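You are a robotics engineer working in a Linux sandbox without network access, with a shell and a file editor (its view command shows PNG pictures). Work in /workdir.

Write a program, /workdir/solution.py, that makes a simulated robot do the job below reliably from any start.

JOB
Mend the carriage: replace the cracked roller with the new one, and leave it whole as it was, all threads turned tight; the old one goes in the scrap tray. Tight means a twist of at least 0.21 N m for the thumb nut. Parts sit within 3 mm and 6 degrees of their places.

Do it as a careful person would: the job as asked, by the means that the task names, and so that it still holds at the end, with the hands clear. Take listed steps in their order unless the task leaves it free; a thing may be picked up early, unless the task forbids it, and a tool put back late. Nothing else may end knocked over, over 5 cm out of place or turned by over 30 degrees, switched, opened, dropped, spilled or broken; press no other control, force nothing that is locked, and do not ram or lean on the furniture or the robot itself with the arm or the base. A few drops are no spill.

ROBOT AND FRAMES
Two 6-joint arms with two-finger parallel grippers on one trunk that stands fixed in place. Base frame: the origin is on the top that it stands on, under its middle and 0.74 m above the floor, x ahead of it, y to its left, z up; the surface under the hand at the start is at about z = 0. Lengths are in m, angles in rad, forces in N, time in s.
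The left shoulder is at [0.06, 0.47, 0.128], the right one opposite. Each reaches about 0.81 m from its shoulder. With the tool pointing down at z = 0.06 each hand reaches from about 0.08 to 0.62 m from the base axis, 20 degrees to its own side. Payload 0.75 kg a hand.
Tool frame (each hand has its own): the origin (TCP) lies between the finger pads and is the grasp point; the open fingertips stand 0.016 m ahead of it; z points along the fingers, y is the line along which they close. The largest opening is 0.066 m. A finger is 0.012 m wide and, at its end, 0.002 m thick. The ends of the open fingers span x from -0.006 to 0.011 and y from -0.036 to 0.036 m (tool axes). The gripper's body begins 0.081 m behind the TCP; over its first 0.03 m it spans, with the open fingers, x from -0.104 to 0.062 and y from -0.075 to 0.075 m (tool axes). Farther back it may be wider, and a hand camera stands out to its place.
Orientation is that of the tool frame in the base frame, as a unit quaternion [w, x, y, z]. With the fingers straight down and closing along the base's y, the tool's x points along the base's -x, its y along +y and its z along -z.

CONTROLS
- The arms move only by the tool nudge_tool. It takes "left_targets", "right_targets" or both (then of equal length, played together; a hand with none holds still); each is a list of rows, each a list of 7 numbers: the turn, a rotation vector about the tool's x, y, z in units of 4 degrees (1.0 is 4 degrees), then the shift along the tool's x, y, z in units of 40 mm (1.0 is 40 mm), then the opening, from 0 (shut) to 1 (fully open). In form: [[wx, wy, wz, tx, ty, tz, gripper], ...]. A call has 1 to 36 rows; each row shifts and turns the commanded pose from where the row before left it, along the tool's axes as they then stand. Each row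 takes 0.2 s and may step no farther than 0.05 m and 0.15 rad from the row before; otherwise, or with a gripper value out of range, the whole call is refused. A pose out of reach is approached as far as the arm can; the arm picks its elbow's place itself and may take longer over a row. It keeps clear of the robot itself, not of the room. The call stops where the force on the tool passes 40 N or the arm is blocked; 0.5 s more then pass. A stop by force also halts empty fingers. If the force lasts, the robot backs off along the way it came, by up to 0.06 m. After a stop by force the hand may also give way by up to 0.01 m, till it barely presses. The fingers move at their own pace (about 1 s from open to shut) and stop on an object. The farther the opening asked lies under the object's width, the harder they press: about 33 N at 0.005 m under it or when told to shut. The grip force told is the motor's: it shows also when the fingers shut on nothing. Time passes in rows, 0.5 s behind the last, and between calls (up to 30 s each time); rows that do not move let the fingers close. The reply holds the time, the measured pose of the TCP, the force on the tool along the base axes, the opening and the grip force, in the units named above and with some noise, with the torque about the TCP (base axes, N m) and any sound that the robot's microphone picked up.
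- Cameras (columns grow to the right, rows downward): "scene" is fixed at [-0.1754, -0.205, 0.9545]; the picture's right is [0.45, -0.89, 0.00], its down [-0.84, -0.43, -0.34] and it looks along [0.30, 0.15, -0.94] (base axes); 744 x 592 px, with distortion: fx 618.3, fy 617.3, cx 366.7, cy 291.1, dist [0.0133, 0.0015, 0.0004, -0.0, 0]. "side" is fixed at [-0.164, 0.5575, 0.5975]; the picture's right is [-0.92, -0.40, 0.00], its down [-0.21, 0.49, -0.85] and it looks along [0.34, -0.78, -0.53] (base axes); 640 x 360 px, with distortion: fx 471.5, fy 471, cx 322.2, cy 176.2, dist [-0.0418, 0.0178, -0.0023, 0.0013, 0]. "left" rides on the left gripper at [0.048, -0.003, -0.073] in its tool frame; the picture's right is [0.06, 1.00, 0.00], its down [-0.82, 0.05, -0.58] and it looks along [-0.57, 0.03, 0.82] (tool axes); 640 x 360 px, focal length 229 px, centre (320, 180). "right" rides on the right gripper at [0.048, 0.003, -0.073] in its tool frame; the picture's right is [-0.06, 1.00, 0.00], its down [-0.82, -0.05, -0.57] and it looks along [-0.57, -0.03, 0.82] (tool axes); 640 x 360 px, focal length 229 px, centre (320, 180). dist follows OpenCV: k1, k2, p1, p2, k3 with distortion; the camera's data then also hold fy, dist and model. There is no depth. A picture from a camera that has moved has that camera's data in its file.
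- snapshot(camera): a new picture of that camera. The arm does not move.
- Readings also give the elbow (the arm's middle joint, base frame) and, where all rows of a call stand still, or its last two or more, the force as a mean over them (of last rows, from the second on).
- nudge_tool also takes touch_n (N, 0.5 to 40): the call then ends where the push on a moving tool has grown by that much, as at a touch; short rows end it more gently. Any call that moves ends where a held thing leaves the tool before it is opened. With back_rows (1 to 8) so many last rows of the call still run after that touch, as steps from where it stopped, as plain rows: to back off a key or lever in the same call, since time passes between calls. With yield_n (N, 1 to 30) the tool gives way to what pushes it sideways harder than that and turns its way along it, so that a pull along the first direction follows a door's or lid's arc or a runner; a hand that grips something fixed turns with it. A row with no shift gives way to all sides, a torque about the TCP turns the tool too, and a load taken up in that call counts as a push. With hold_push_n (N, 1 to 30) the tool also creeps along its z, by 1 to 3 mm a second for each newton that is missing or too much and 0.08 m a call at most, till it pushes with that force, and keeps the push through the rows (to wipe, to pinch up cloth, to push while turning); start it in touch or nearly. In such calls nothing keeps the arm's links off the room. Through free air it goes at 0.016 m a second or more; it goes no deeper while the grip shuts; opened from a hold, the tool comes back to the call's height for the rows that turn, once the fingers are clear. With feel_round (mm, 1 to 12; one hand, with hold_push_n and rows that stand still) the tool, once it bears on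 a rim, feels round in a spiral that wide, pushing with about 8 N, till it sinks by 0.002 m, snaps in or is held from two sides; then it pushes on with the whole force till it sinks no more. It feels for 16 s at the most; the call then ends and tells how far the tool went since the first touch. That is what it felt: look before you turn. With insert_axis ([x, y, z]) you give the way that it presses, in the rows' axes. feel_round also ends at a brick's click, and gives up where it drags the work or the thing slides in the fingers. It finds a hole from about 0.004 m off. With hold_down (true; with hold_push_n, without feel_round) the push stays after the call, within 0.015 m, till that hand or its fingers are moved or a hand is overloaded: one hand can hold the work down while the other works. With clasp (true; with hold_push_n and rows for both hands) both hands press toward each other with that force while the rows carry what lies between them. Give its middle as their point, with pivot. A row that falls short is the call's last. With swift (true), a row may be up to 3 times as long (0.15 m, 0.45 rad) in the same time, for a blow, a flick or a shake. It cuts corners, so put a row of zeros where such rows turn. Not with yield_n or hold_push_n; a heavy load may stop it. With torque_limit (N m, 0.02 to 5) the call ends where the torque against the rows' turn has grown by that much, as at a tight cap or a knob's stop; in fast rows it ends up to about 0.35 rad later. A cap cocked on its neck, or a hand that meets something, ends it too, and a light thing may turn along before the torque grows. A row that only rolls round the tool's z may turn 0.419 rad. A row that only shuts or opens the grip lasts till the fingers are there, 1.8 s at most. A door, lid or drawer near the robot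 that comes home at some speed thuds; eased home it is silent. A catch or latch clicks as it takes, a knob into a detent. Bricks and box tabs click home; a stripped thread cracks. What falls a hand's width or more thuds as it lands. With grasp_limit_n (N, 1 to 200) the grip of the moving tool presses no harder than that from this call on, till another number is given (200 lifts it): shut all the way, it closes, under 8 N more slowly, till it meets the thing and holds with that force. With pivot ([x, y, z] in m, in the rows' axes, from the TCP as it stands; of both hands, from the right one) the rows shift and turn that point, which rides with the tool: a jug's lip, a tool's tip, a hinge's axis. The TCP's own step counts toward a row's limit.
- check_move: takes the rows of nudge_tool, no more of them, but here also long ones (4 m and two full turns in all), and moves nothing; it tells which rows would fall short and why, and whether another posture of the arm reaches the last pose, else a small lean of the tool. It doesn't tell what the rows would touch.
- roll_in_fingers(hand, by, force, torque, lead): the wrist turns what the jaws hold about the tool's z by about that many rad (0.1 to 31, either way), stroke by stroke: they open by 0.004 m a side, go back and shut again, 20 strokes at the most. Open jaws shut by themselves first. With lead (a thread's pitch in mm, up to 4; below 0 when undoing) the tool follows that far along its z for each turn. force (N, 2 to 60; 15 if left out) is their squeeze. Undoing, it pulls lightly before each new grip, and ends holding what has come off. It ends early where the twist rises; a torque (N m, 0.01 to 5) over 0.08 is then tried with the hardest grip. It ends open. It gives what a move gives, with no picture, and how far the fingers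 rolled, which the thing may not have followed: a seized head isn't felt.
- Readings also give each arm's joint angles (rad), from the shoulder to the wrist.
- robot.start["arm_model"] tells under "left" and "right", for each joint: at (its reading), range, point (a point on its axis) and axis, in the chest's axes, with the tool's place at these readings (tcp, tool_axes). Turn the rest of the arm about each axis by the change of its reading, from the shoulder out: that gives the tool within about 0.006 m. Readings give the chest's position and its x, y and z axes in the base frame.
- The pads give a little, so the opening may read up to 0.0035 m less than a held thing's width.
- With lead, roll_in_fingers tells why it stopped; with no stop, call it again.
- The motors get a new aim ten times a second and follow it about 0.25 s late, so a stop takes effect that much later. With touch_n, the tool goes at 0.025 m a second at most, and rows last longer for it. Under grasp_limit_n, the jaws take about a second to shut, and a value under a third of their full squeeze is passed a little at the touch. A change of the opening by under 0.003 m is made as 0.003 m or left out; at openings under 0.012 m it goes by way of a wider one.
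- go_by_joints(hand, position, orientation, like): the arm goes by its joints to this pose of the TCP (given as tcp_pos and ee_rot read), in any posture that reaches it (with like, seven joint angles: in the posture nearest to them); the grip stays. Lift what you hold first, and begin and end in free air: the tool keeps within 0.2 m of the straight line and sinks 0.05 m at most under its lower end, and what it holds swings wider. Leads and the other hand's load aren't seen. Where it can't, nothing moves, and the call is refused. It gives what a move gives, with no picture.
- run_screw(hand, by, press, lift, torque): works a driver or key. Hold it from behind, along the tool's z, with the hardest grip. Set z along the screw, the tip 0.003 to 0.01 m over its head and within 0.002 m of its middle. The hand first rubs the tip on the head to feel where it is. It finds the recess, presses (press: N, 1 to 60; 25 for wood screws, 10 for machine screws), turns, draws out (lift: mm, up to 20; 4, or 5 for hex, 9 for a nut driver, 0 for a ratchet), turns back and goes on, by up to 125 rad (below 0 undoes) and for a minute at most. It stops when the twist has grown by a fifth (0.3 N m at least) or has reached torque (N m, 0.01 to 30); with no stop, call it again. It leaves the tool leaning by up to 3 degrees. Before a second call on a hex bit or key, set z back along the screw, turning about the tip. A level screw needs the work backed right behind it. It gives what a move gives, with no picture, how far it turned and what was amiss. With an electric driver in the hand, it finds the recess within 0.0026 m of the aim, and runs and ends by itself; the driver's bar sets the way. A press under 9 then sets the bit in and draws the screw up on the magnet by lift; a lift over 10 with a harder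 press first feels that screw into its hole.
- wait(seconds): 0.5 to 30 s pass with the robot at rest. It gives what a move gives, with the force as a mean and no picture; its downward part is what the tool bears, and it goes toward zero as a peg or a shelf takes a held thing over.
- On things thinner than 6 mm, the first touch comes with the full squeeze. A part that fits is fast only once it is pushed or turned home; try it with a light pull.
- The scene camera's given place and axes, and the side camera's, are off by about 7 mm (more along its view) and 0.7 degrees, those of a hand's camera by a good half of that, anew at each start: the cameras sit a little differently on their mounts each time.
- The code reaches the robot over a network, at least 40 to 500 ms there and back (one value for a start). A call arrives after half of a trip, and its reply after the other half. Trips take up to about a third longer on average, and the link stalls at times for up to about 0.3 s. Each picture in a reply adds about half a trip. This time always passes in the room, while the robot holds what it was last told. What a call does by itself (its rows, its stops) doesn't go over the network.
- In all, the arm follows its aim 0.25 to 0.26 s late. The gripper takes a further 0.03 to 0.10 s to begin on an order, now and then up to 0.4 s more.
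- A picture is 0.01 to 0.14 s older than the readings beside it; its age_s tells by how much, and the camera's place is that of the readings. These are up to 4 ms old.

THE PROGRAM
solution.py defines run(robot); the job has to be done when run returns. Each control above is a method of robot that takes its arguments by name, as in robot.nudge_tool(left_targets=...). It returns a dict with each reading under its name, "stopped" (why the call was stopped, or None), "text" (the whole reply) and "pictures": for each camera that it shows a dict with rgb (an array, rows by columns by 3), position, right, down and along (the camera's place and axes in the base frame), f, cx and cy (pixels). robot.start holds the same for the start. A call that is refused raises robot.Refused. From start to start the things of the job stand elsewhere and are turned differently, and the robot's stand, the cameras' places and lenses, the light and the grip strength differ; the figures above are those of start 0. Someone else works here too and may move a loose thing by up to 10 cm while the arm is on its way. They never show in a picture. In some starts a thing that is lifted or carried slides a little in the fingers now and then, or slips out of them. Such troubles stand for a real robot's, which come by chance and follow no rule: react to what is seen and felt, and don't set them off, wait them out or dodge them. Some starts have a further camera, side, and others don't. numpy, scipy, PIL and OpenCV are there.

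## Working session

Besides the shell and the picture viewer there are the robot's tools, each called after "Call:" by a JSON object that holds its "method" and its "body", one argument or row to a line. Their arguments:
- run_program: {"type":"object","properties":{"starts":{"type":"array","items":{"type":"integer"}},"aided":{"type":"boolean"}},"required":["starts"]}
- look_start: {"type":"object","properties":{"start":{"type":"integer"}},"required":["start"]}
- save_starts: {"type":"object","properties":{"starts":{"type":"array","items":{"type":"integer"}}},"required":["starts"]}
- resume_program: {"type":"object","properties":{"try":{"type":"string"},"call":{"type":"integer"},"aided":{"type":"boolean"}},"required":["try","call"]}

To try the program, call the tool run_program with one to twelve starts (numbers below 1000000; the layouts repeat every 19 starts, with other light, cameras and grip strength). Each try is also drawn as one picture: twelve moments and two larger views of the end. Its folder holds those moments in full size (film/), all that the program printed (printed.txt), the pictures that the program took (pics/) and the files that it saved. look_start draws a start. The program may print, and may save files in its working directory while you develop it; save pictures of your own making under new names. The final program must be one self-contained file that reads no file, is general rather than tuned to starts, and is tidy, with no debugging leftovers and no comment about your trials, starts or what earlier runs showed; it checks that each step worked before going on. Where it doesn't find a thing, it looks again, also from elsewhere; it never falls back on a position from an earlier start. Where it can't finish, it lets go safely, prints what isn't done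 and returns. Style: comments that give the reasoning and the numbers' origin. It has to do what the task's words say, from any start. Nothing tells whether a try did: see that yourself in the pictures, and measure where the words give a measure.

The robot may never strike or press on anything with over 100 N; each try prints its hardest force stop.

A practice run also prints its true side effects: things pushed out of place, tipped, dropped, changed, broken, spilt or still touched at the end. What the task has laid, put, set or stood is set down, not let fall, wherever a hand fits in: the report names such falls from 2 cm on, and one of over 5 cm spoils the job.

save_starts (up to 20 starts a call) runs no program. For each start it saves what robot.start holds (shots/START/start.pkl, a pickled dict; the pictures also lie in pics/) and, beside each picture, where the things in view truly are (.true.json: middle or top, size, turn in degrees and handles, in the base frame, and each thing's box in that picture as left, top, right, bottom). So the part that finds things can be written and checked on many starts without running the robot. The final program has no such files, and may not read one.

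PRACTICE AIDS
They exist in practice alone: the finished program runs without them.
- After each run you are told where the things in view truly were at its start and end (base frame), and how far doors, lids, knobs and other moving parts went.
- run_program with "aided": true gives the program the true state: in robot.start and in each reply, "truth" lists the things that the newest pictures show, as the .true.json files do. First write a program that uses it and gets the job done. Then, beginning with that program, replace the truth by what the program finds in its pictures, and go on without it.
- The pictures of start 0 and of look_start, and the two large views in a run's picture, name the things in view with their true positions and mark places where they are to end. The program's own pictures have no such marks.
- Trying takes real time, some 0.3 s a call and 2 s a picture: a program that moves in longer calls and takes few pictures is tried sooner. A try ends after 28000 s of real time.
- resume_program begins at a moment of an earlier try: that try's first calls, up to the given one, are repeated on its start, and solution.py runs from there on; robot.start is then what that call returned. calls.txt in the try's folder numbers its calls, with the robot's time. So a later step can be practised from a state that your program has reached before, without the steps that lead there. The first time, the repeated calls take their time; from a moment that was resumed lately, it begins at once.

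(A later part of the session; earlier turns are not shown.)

```bash
cd /workdir; cat src/40_arm.py
```

```text
# ---------------------------------------------------------------- one arm

JOINTS = [0, 1, 3, 4, 5, 6]  # the third of the seven readings is no joint on this arm
WAIST, SHOULDER, ELBOW, FOREARM, WRIST, ROLL = range(6)
# A joint rests until its command is this far from it (rad; measured by reversing small steps).
FRICTION = np.array([4.5, 11, 7.5, 2.5, 3, 4.5]) * 1e-3
# What the joint offsets don't explain of the true pose: 0.15 degrees and 0.5 mm, as measured.
LOCAL_SPREAD = np.diag(np.r_[[0.15 * DEG] * 3, [0.5 * MM] * 3] ** 2)


class Arm:
    """Moves one hand to true poses in the jig's frame.

    The readings are off by up to 6 degrees, mostly through a fixed offset in each joint. The
    state holds these six offsets, the jig's place in the base frame (x, y, z, yaw) and a small
    local remainder (six numbers). Every picture of the jig improves it, as in a Kalman filter.
    """

    def __init__(self, robot, side):
        self.robot, self.side, self.sign = robot, side, 1 if side == "left" else -1
        model, chest = robot.start["arm_model"][side], np.array(robot.start["chest position"])
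        self.model_angles = np.array(model["at"])[JOINTS]
        self.limits = np.array(model["range"])[JOINTS]
        self.points = np.array(model["point"])[JOINTS] + chest
        self.axes = np.array(model["axis"])[JOINTS]
        self.axes /= np.linalg.norm(self.axes, axis=1, keepdims=True)
        self.model_tool = pose(nearest_rotation(np.transpose(model["tool_axes"])), model["tcp"] + chest)
        self.state = np.zeros(16)
        self.spread = np.diag(np.r_[np.array([2, 0.6, 1, 3, 3, 2]) * DEG, 18 * MM, 18 * MM, 3 * MM, 1.5 * DEG,
                                    np.zeros(6)] ** 2)
        self.spread[10:, 10:] = LOCAL_SPREAD
        self.grip, self.load = WIDE_OPEN, None
        self.angles = self.model_angles
        self.take_reply(robot.start, lost_aim=True)
        # The camera's place in the tool's frame, as stated and as it truly is.
        self.stated_mount = inverse(self.forward(self.angles)) @ Picture(robot.start["pictures"][side]).given_pose
        self.mount = self.stated_mount

    # ---- kinematics

    def links(self, angles):
        """How the base and each of the six links have moved from the model's posture."""
        turns = Rotation.from_rotvec(self.axes * (angles - self.model_angles)[:, None]).as_matrix()
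        links = [np.eye(4)]
        for turn, point in zip(turns, self.points):
            links.append(links[-1] @ pose(turn, point - turn @ point))
        return np.array(links)

    def forward(self, angles):
        return self.links(angles)[-1] @ self.model_tool

    def backward(self, target, angles):
        """Newton's method for the joint angles near those given; None where the pose is out of reach."""
        for _ in range(20):
            links = self.links(angles)
            tool = links[-1] @ self.model_tool
            error = untwist(pose(target[:3, :3] @ tool[:3, :3].T, (target - tool)[:3, 3]))
            if abs(error).max() < 1e-6:
                return angles
            axes, points = (np.einsum("nij,nj->ni", links[:-1, :3, :3], at) for at in (self.axes, self.points))
            slope = np.c_[axes, np.cross(axes, tool[:3, 3] - points - links[:-1, :3, 3])].T
            step = np.linalg.lstsq(slope, error, rcond=1e-3)[0]
            angles = angles + step * min(1, 0.5 / abs(step).max())
        return None

    def true_pose(self, angles, state=None):
        state = self.state if state is None else state
        return inverse(upright(*state[6:10])) @ self.forward(angles + state[:6]) @ twist(state[10:])

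    def true_backward(self, target, angles):
        offsets = self.state[:6]
        angles = self.backward(upright(*self.state[6:10]) @ target @ inverse(twist(self.state[10:])), angles + offsets)
        return None if angles is None else angles - offsets

    def is_sound(self, angles, margin):
        """Whether a posture keeps off the joints' ends, a straight elbow or wrist, and the mast.

        A `margin` of 1 leaves room for corrections. The forearm meets the mast when its middle
        line comes within 37 mm of the base frame's z axis.
        """
        if angles is None:
            return False
        links, spare = self.links(angles), margin * np.array([0.2, 0.1, 0.3, 1.8, 0.1, 0.2])
        forearm = np.linspace(*(apply(links[joint], self.points[joint]) for joint in (ELBOW, WRIST)), 12)
        return ((angles > self.limits[:, 0] + spare).all() and (angles < self.limits[:, 1] - spare).all()
                and angles[WRIST] > 0.25 + 0.2 * margin and np.hypot(*forearm.T[:2]).min() > (45 + 20 * margin) * MM)

    def angles_for(self, target, margin=1.0):
        """Joint angles with the elbow up that give a true pose, or None."""
        toward = apply(upright(*self.state[6:10]), target[:3, 3]) - self.points[WAIST]
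        if np.hypot(*toward[:2]) > 0.7:
            return None
        waist = -self.sign * np.arctan2(toward[1], toward[0])
        roll = wrapped(waist + self.sign * (yaw_of(target) + self.state[9]))
        angles = self.true_backward(target, np.array([waist, 0.2, 1.6, 0, 1.35, roll]))
        return angles if self.is_sound(angles, margin) else None

    @property
    def tool(self):
        return self.true_pose(self.angles)

    @property
    def camera(self):
        return self.tool @ self.mount

    # ---- readings

    def take_reading(self, read_pose, guess):
        before = self.angles
        angles = self.backward(read_pose, guess)
        self.angles = guess if angles is None else angles
        # The local remainder belongs to one posture and fades as the joints turn.
        keep = np.exp(-np.linalg.norm(self.angles - before) / 0.4)
        self.state[10:] *= keep
        self.spread[10:] *= keep
        self.spread[:, 10:] *= keep
        self.spread[10:, 10:] += (1 - keep ** 2) * LOCAL_SPREAD
        return self.angles - before

    def take_reply(self, reply, lost_aim=False):
        """lost_aim: the call was stopped, and the command is now about here."""
        w, x, y, z = reply[self.side + "_ee_rot"]
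        read_pose = pose(Rotation.from_quat([x, y, z, w]).as_matrix(), reply[self.side + "_tcp_pos"])
        change = self.take_reading(read_pose, np.array(reply[self.side + "_joint angles"])[JOINTS])
        self.opening = reply[self.side + "_opening"]
        self.torque = np.array(reply[self.side + "_torque"])
        if lost_aim:
            self.aim, self.slack = self.angles.copy(), np.zeros(6)
        return change

    def feel_load(self):
        """The opening reads up to 3.5 mm under a held part's width; less, and the part is gone."""
        if self.load and self.opening < 2 * self.load.shape.radius - 6 * MM:
            part = self.release()
            part.lost = True
            raise Mishap(f"the {part.name} slipped out of the fingers")

    def release(self):
        part, self.load = self.load, None
        part.pose, part.holder = part.where(), None
        return part

    def snapshot(self):
        picture = Picture(self.robot.snapshot(camera=self.side)["pictures"][self.side])
        change = self.take_reading(picture.given_pose @ inverse(self.stated_mount), self.angles)
        self.slack = np.clip(self.slack - change, -FRICTION, FRICTION)
        picture.hidden = finger_shadow(picture, inverse(self.mount), self.opening)
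        return picture

    def calibrate_mount(self, picture):
        """Finds where the camera truly sits from the outline of the open fingers."""
        def to_camera(state):
            return inverse(self.stated_mount @ twist(state))

        # The fingers are the darkest third of the picture's lower half.
        side = 2 * ramp(picture.light - np.percentile(picture.light[200:], 30), 0.55, 0.2) - 1
        edge = finger_edges(WIDE_OPEN)
        shifts = grid([0], [0], [0], *[np.linspace(-12, 12, 17)] * 2, np.linspace(-24, 24, 17))
        start = best_start(picture, to_camera, edge, side, shifts * MM, 4)
        spread = np.diag(np.r_[[0.2 * DEG] * 3, 4 * MM, 4 * MM, 8 * MM] ** 2)
        fit = Fit(picture, lambda state: [to_camera(state)], lambda *_: [(0, edge, side)], spread, (12, 6, 3, 2), start)
        if fit.share > 0.45:
            self.mount = inverse(to_camera(fit.state))
            picture.hidden = finger_shadow(picture, inverse(self.mount), self.opening)
        return fit.share > 0.45

    # ---- moves

    def play(self, path, relax=False, **options):
        """Sends the joints along a path of angles, each with the lead that its friction needs.

        A joint that keeps its lead creeps on by up to 4 mm when shaken; `relax` takes the leads off.
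        """
        rows, aim, slack, angles = [], self.aim, self.slack, self.angles
        for goal in path:
            turning = abs(goal - angles) > 1e-3
            lead = np.where(turning, np.sign(goal - angles) * FRICTION, 0 if relax else slack)
            new_aim = aim + np.where(turning, goal - angles, 0) + lead - slack
            step = untwist(inverse(self.forward(aim)) @ self.forward(new_aim))
            rows.append([*step[:3] / (4 * DEG), *step[3:] / 0.04, self.grip / WIDE_OPEN])
            aim, slack, angles = new_aim, lead, np.where(turning, goal, angles)
        reply = self.robot.nudge_tool(**{self.side + "_targets": np.array(rows).tolist()}, **options)
        stopped = reply["stopped"] or next((key for key in reply if "out of reach" in key), None)
        change = self.take_reply(reply, lost_aim=bool(stopped))
        if not stopped:
            left_over = np.clip(self.slack + (aim - self.aim) - change, -FRICTION, FRICTION)
            self.slack = np.where((abs(change) > 3e-3) & (change * slack > 0), slack, left_over)
            self.aim = aim
        self.feel_load()
        if stopped:
            raise Mishap(f"the {self.side} arm was stopped: {stopped}")

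    def turning(self, start, goal, step):
        """Postures from start to goal, without the start, in even steps that each fit into a row."""
        change = untwist(inverse(self.forward(start)) @ self.forward(goal))
        if np.linalg.norm(change[3:]) < 1.1 * step and np.linalg.norm(change[:3]) < 0.105 and abs(goal - start).max() < 0.25:
            return [goal]
        middle = (start + goal) / 2
        return self.turning(start, middle, step) + self.turning(middle, goal, step)

    def line(self, start, angles, target, step):
        """Poses along a straight line, at most `step` and 0.1 rad apart, without the start."""
        yaws = [yaw_of(tool) for tool in (start, target)]
        leans = [untwist(inverse(pointing_down(0, 0, 0, yaw)) @ tool)[:3] for yaw, tool in zip(yaws, (start, target))]
        turn, goal = wrapped(yaws[1] - yaws[0]), self.angles_for(target, 0.2)
        if goal is not None:  # the last joint decides which way round, which may be the long way
            by_joints = self.sign * ((goal - angles)[ROLL] - (goal - angles)[WAIST])
            turn = by_joints + wrapped(turn - by_joints)
        shift, lean = target[:3, 3] - start[:3, 3], leans[1] - leans[0]
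        count = int(max(np.linalg.norm(shift) / step, (abs(turn) + np.linalg.norm(lean)) / 0.1)) + 1
        return [pointing_down(*start[:3, 3] + shift * share, yaws[0] + turn * share)
                @ twist(np.r_[leans[0] + lean * share, 0, 0, 0]) for share in np.arange(1, count + 1) / count]

    def path_through(self, targets, step):
        """Postures from the present one along straight lines through true poses.

        Where the arm cannot follow a line, its joints turn evenly to where it can again.
        """
        path, here = [self.angles], self.tool
        for target in targets:
            for tool in self.line(here, path[-1], target, step):
                angles = self.true_backward(tool, path[-1])
                if not self.is_sound(angles, 0.2):
                    angles = self.angles_for(tool, 0.2)
                if angles is not None:
                    path += self.turning(path[-1], angles, step)
            here = target
        if angles is None:
            raise Mishap(f"the {self.side} arm cannot reach {np.round(here[:3, 3], 3)}")
        return path

    def move(self, *targets, step=25 * MM, **options):
        """Straight lines through true poses; `step` is the length of a row (0.2 s)."""
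        path = self.path_through(targets, step)
        # Short last rows let the joints creep up to the goal and not swing past it.
        path = path[1:-1] + [path[-2] + (path[-1] - path[-2]) * share for share in (0.6, 0.9, 1)]
        for first in range(0, len(path), 36):
            self.play(path[first:first + 36], **options)

    def roll(self, turn, rate=0.4, **options):
        """Turns the last joint alone; above zero is anticlockwise as seen from above."""
        count = int(abs(turn) / rate) + 1
        rows = [[0, 0, -turn / count / (4 * DEG), 0, 0, 0, self.grip / WIDE_OPEN]] * count
        reply = self.robot.nudge_tool(**{self.side + "_targets": rows}, **options)
        self.aim[ROLL] += self.sign * turn
        self.slack[ROLL] += self.sign * turn
        change = self.take_reply(reply, lost_aim=bool(reply["stopped"]))
        if not reply["stopped"]:
            self.slack = np.clip(self.slack - change, -FRICTION, FRICTION)
        return reply

    def settle(self, target, point=(0, 0, 0), within=1.0 * MM, height_within=1.2 * MM, yaw_within=2 * DEG):
        """Brings a point that rides with the tool to where the target pose has it.

        The big joints stick and then jump by a millimetre or two, so the last bit is done with
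        the wrist's joints, which have a short lever, and the shoulder, which mostly lifts.
        """
        def error(angles):
            tool = self.true_pose(angles)
            turn = untwist(pose(target[:3, :3] @ tool[:3, :3].T))[:3]
            return np.r_[turn, apply(target, point) - apply(tool, point)]

        for patience in np.linspace(1, 1.7, 8):
            off = error(self.angles) / patience
            level, high, turned = np.hypot(*off[3:5]), abs(off[5]) > height_within, abs(off[2]) > yaw_within
            off *= patience
            if level > 3 * MM or np.hypot(*off[:2]) > 1.2 * DEG:
                joints, wanted = list(range(6)), list(range(6))
            elif level > within or high or turned:
                joints = [FOREARM, WRIST] + [SHOULDER] * int(high) + [ROLL] * int(turned)
                wanted = [3, 4] + [5] * int(high) + [2] * int(turned)
            else:
                return True
            goal = self.angles.copy()
            goal[joints] -= np.linalg.solve(derivative(error, goal)[np.ix_(wanted, joints)], off[wanted])
            if not self.is_sound(goal, 0.1):
                break
            self.play((self.turning(self.angles, goal, 9 * MM) + [goal])[:36])
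        return False

        self.grip = opening
        self.play([self.angles] * 2, relax=True)


class Trouble(Exception):
    """A step that could not be done."""


class Mishap(Trouble):
    """A part got away or a move was stopped; the step can be begun anew."""
```

```bash
cd /workdir; cat dev/devtools.py dev/tries.py dev/build.sh; cat /tmp/drop.py; ls runs
```

```text
# ---- development helpers (not part of the final program)
import pickle, time, os, traceback, sys, re
np.set_printoptions(suppress=True, precision=2, linewidth=200)
REPLAY = None
LOG = True
SPY = None
class Spy:
    def __init__(self, robot, replay=None, upto=0):
        global SPY; SPY = self
        self._r = robot; self.Refused = getattr(robot, 'Refused', Exception); self.n = 0
        self.old = []
        if replay:
            with open(replay, 'rb') as f:
                try:
                    while len(self.old) <= upto: self.old.append(pickle.load(f))
                except EOFError: pass
        self.start = self.old[0][2] if replay else robot.start
        self.last = self.start; self.truth = self.start.get('truth')
        self.file = open('replies.pkl', 'wb') if robot is not None else None
        self.keep('start', {}, self.start)
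    def keep(self, name, kw, r):
        if self.file: pickle.dump((name, kw, r), self.file); self.file.flush()
    @property
    def quiet(self): return self._r is not None and self.n < len(self.old) - 1
    def __getattr__(self, name):
        def call(**kw):
            self.n += 1
            if self.n < len(self.old):
                n0, kw0, r = self.old[self.n]
                assert n0 == name, f'replay differs at {self.n}: {n0} / {name}'
            elif self._r is None: raise SystemExit('end of replay')
            else: r = inject(self._r, name, kw) or getattr(self._r, name)(**kw)
            self.keep(name, kw, r)
            if 'truth' in r: self.truth = r['truth']
            if 't' in r: self.last = r
            extra = {k: v for k, v in r.items() if k not in self.start and k not in ('truth', 'pictures', 'text', 'stopped') and 'taken' not in k and 'allow a turn' not in k and 'mean force' not in k}
            extra.pop('taken', None); extra = {k: v for k, v in extra.items() if 'stop' not in k}
            if r.get('stopped') or extra:
                say('   !', name, {k: v for k, v in kw.items() if 'targets' not in k}, '->', r.get('stopped'), extra)
            return r
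        return call
DROP_CHANCE = 0.0
DROPPED = set()
def inject(robot, name, kw):
    """Development only: lets the load fall on the way, to practise getting it back."""
    global RNG
    arm = JOB.busy if 'JOB' in globals() else None
    if name != 'nudge_tool' or not arm or not arm.load or not getattr(SPY, 'travelling', 0) or not DROP_CHANCE: return None
    if 'RNG' not in globals(): RNG = np.random.default_rng([int(x) for x in re.findall(r'\d+', os.getcwd())])
    key, rows = (arm.load.name, JOB.step), kw[arm.side + '_targets']
    if key in DROPPED or len(rows) < 9 or RNG.random() > DROP_CHANCE: return None
    DROPPED.add(key); k = int(RNG.integers(1, len(rows) - 4))
    wide = min(1, (2 * arm.load.shape.radius + 0.008) / WIDE_OPEN)
    robot.nudge_tool(**{arm.side + '_targets': rows[:k] + [r[:6] + [wide] for r in rows[k:k + 2]]})
    r = dict(robot.nudge_tool(**{arm.side + '_targets': [[0] * 7] * 2})); r['stopped'] = f'INJECTED DROP of {arm.load.name} row {k}/{len(rows)}'
    return r
def say(*a):
    if not SPY.quiet: print(f"[{SPY.n} {SPY.last['t']:.0f}s]", *a)
def mm(v): return np.round(np.asarray(v) * 1000, 1)
def tilt(T): return np.round(np.degrees(T[:2, 2] * np.sign(T[2, 2])), 1)
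def show(T): return f"{mm(T[:3,3])} tilt {tilt(T)} yaw {np.degrees(yaw_of(T)):.1f}" if T is not None else 'None'
def draw(picture, fit):
    if SPY.quiet: return
    if not hasattr(picture, 'canvas'):
        picture.canvas = np.ascontiguousarray(cv2.resize(picture.rgb[..., ::-1], None, fx=2, fy=2, interpolation=cv2.INTER_CUBIC).clip(0, 255).astype(np.uint8))
    if fit is not None and fit.count:
        for u, c in zip(fit.seen, fit.close):
            cv2.circle(picture.canvas, tuple(np.round(u * 2 + .5).astype(int)), 1, (0, 0, 255) if c else (255, 255, 0), -1)
    cv2.imwrite(f'v{SPY.n:03d}.jpg', picture.canvas, [cv2.IMWRITE_JPEG_QUALITY, 85])
def true_of(name, near):
    """True foot pose (jig frame, mm) of the nearest thing of that kind."""
    if not SPY.truth: return ''
    if not hasattr(SPY, 'origin') or callable(SPY.origin):
        found = [t for t in SPY.start.get('truth', []) if t['name'] == 'cup deck']
        SPY.origin = np.r_[found[0]['centre'][:2], 0] if found else np.zeros(3)
    key = [k for k in ('cracked roller', 'roller', 'nut', 'buffer', 'deck', 'tray') if k in name][0]
    half = {'buffer': 0.007, 'tray': 0.013}.get(key, 0.008)
    c = [(np.array(t['centre']) - SPY.origin - (0, 0, half), t) for t in SPY.truth if key in t['name'] and 'centre' in t]
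    if not c: return 'true unseen'
    p, t = min(c, key=lambda v: np.linalg.norm(v[0] - near[:3, 3]))
    return f"true {mm(p)} tilt {t.get('tilt')} yaw {t['yaw'] + 90}"
def wrap(cls, name, after=None, before=None):
    if not hasattr(cls, name): return
    f = getattr(cls, name)
    def g(self, *a, **k):
        pre = before(self, *a, **k) if before else None
        r = f(self, *a, **k)
        if after: after(self, r, pre, *a, **k)
        return r
    setattr(cls, name, g)
LAST = {}
wrap(Fit, '__init__', lambda self, *a, **k: LAST.update(fit=self))
wrap(Plan, 'find', lambda self, r, *a, **k: LAST.update(score=r[1]))
wrap(Arm, 'roll', lambda self, r, pre, *a, **k: LAST.setdefault('twists', []).append(self.torque[2]))
def _placed(self, r, pre, arm, picture):
    d = untwist(inverse(pre) @ arm.tool); f = LAST['fit']; draw(picture, f)
    say(f"    look {arm.side} {show(arm.tool)} | {'ok' if r else 'no'} {f.count} {f.share:.2f} innov {np.degrees(np.linalg.norm(d[:3])):.2f} {mm(d[3:])} chassis {mm(self.chassis[:2,3])} {np.degrees(yaw_of(self.chassis)):.2f}")
wrap(Bench, 'place_camera', _placed, lambda self, arm, picture: arm.tool)
def _measured(self, f, pre, picture, part, guess, *a, **k):
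    picture.fits = getattr(picture, 'fits', []) + [f]
def _post(self, f, pre, picture, part):
    if not getattr(self, 'inside', 0):
        _enter(self, picture, part, 'post'); self.inside = 0
        draw(picture, f); say(f"      on post {part.name} {show(f.pose)} n {f.count} {f.share:.2f} {true_of(part.name, f.pose)}")
wrap(Bench, 'measure', _measured); wrap(Bench, 'measure_on_post', _post)
def _enter(self, picture, part, *a, **k):
    self.inside = 1; picture.fits = []
    if not SPY.quiet:
        arm = [x for x in JOB.arms.values() if np.allclose(x.camera, picture.camera)][0]
        pickle.dump(dict(n=SPY.n, name=part.name, held=part.holder is not None, guess=part.where(), args=a, camera=picture.camera, tool=arm.tool, opening=arm.opening, truth=SPY.truth, chassis=self.chassis,
            others=[(p.name, p.where()) for p in self.parts + [self.tray, self.leaflet, self.mast] if p is not part and not p.lost]), CASES); CASES.flush()
    return part.pose
def _located(self, r, pre, picture, part, *a):
    self.inside = 0; fits = picture.fits; f = max(fits, key=lambda f: f.share) if fits else None; draw(picture, f)
    say(f"      locate {part.name} {r} {show(part.pose)} T {np.degrees(tilt_of(part.pose)) if r else 0:.0f} shares", np.array([f.share for f in fits[:16]]), true_of(part.name, part.pose if part.pose is not None else np.eye(4)))
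wrap(Bench, 'locate', _located, _enter)
def _load(self, r, pre, picture, part):
    self.inside = 0; fits = picture.fits; draw(picture, max(fits, key=lambda f: f.share)); d = untwist(inverse(pre) @ part.pose); h = part.pose
    slid = np.linalg.norm(d[3:]) > 2 * MM or np.linalg.norm(d[:3]) > 4 * DEG
    say(f"      held {part.name} {show(part.where())} hand {mm(h[:3,3])} {tilt(h)} {'SLID' if slid else ''} shares", np.array([f.share for f in fits]), true_of(part.name, part.where()))
wrap(Bench, 'measure_load', _load, _enter)
wrap(Bench, 'is_bare', lambda self, r, pre, *a: say('    bare', r) if not r else None)
Bench.lies_on = staticmethod(lambda *a, f=Bench.lies_on: f(*a) or say('    NOT LYING THERE'))
wrap(Bench, 'spot', lambda self, r, pre, picture, thing, *a, **k: say('    spot', thing.name, show(r), f"{LAST['score']:.2f}", '' if getattr(self, 'inside', 0) else true_of(thing.name, r if r is not None else np.eye(4))))
wrap(Arm, 'settle', lambda self, r, pre, target, point=(0, 0, 0), *a, **k: say('    settle', r, 'in', SPY.n - pre, 'off', mm(apply(self.tool, point) - apply(target, point)), 'tilt', tilt(self.tool)), lambda *a, **k: SPY.n)
Arm.force = property(lambda self: np.array(SPY.last[self.side + '_contact_force']))
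wrap(Arm, 'set_grip', lambda self, r, pre, *a, **k: say(f'    grip {self.opening*1000:.1f} {SPY.last[self.side + "_grasp_force"]} N {show(self.tool)} F {self.force}') if self.grip == 0 else None)
Arm_roll = Arm.roll
wrap(Arm, 'roll', lambda self, r, pre, *a, **k: say(f'    roll {a[0]:.2f} {show(self.tool)} F {self.force} T {self.torque[2]}', true_of('nut', self.tool)) if self.grip == 0 and abs(a[0]) > 0.1 else None)
wrap(Arm, 'move', lambda self, r, pre, *a, **k: say(f'    move {show(self.tool)} off {mm((self.tool - a[-1])[:3,3])} F {self.force}') if k.get('step', 1) < 0.0035 else None)
wrap(Arm, 'calibrate_mount', lambda self, r, pre, *a: say('  mount', self.side, r, mm((self.mount @ inverse(self.stated_mount))[:3, 3])))
for _n in 'take set_down thread_on unscrew screw_on put_back put_aside put_in_tray calibrate search turn_nut'.split():
    wrap(Job, _n, None, lambda self, *a, _n=_n, **k: say(_n.upper(), *[x.name if isinstance(x, Thing) else x.side if isinstance(x, Arm) else show(x) if isinstance(x, np.ndarray) else round(x, 4) if isinstance(x, float) else '' for x in a]))
wrap(Job, 'survey', lambda self, r, pre: say('leaflet', self.bench.leaflet.lost, show(self.bench.leaflet.pose), 'mast', show(self.bench.mast.pose)))
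wrap(Job, 'find_cracked_roller', lambda self, r, pre, *a: say('cracked', show(r.pose)))
wrap(Job, 'free_turns', lambda self, r, pre, *a: say('  stroke', np.array(r)))
wrap(Job, 'tighten', lambda self, r, pre, arm, nut: say('  twists', np.array(LAST['twists']), true_of('nut', arm.tool)), lambda *a: LAST.update(twists=[]))
wrap(Job, 'best_grip', lambda self, r, pre, arm, part, place, *a: say('    best grip', arm.side, show(r[0]), mm(r[1])) if tilt_of(place) > 0.17 or r[1] < 0.01 else None)
def _travel(self, arm, target, f=Hands.travel):
    SPY.travelling = 1
    try: f(self, arm, target)
    finally: SPY.travelling = 0
    off = (arm.tool - target)[:3, 3]
    if np.linalg.norm(off) > 7 * MM: say('    arrived', arm.side, 'off', mm(off))
Hands.travel = _travel
def undo_test(label):
    arm, nut = JOB.arms[-1], JOB.bench.nuts[-1]
    JOB.hover_over(arm, nut); JOB.reach_to(arm, grip_on(nut, JOB.bench.seat_of(nut), JOB.carriage_yaw(arm))); JOB.shut_on(arm, nut)
    LAST['twists'] = [arm.torque[2]]
    for _ in range(30): arm.roll(0.025)
    say('UNDO', label, np.array(LAST['twists'])); arm.set_grip(opening_for(nut)); arm.move(backed(arm.tool, HOVER), step=8 * MM)
UNDO = ()
def main(spy):
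    undo = int((re.findall(r'\d+', os.getcwd()) or [-1])[-1]) in UNDO
    if undo:
        f = JOB.unscrew; JOB.unscrew = lambda arm, nut: (arm.sign < 0 and undo_test('before'), f(arm, nut))
    JOB.mend()
    if undo: undo_test('after'); JOB.rest()
def run(robot):
    global JOB, CASES
    spy = Spy(robot, *(REPLAY or ())); t0 = time.time(); CASES = open('cases.pkl', 'wb')
    out = sys.stdout
    if LOG: sys.stdout = open('log.txt', 'w', buffering=1)
    try:
        JOB = Job(spy); main(spy); result = 'DONE'
    except Exception as e:
        traceback.print_exc(file=sys.stdout); result = 'FAILED ' + repr(e) + ' in ' + JOB.step
        if isinstance(e, Trouble): JOB.give_up()
    print(result); sys.stdout = out
    print(f"{result} call {spy.n} sim {spy.last['t']} real {time.time() - t0:.0f} cpu {time.process_time():.0f}")
import re,glob,sys,numpy as np
np.set_printoptions(suppress=True,precision=1,linewidth=200)
V=lambda s:np.array(s.split(),float)
rows=[]
for log in sorted(glob.glob(sys.argv[1])):
    on=False
    for l in open(log):
        if re.search(r'\] [A-Z_]{4,}',l): on='THREAD_ON' in l; held=[]; mv=None; k=0; continue
        if not on: continue
        m=re.search(r'look (\w+) \[(.*?)\] tilt \[(.*?)\].*chassis \[(.*?)\]',l)
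        if m: side=m[1]; ch=V(m[4]); tl=V(m[3])
        m=re.search(r'settle (\w+) in (\d+) off \[(.*?)\]',l)
        if m: so=V(m[3])
        m=re.search(r'move .*off \[(.*?)\] F \[(.*?)\]',l)
        if m and held: mv=(V(m[1]),V(m[2]),so)
        m=re.search(r'\[(\d+) .*held (.*?) \[(.*?)\] tilt \[(.*?)\].*true \[(.*?)\] tilt (\d+)',l)
        if m:
            held.append((V(m[3]),V(m[5])))
            if mv is not None:
                rows.append(dict(run=log.split('/')[-2],n=int(m[1]),name=m[2],side=side,ch=ch,pos=V(m[3]),true=V(m[5]),tt=int(m[6]),off=mv[0],F=mv[1],so=mv[2],k=k,tl=tl)); mv=None; k+=1
if __name__=='__main__':
    for kind,top in (('buffer',61.5),('roller',32.5),('deck',61.5),('nut',64.5)):
        R=[r for r in rows if kind in r['name']]; first=[r for r in R if r['k']==0]
        print(kind,'first tries',len(first),'ok',sum(r['pos'][2]<top for r in first),'all',len(R),'ok',sum(r['pos'][2]<top for r in R))
    for r in rows:
        if sys.argv[2] in r['name'] and (len(sys.argv)<4 or sys.argv[3] in r['run']): print(r['run'][4:],r['n'],r['side'][0],r['k'],'ch',r['ch'],'so',r['so'][:2],'pos',r['pos'],'true',r['true'],r['tt'],'off',r['off'],'F',r['F'])
#!/bin/bash
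# usage: build.sh [tail files...]  -> solution.py
cd /workdir; cat $(ls src/[0-8]*.py) "$@" > solution.py; python3 -m py_compile solution.py
DROP_CHANCE = 0.0
UNDO = (38, 39)
002_start0
003_start0
004_start1
004_start14
004_start3
004_start5
005_start0
006_start0
006_start3
006_start5
007_start0
007_start14
007_start3
007_start7
008_start0
008_start5
009_start0
009_start15
009_start16
009_start4
009_start5
009_start7
010_start0
010_start15
010_start16
010_start4
010_start5
010_start7
011_start1
011_start10
011_start11
011_start13
011_start14
011_start17
011_start18
011_start2
011_start3
011_start6
011_start8
011_start9
012_start19
012_start20
012_start21
012_start23
012_start24
012_start25
012_start26
012_start28
012_start31
012_start32
012_start33
012_start35
015_start38
015_start39
015_start40
015_start41
015_start43
015_start45
015_start47
015_start50
015_start52
015_start55
015_start64
015_start69
```

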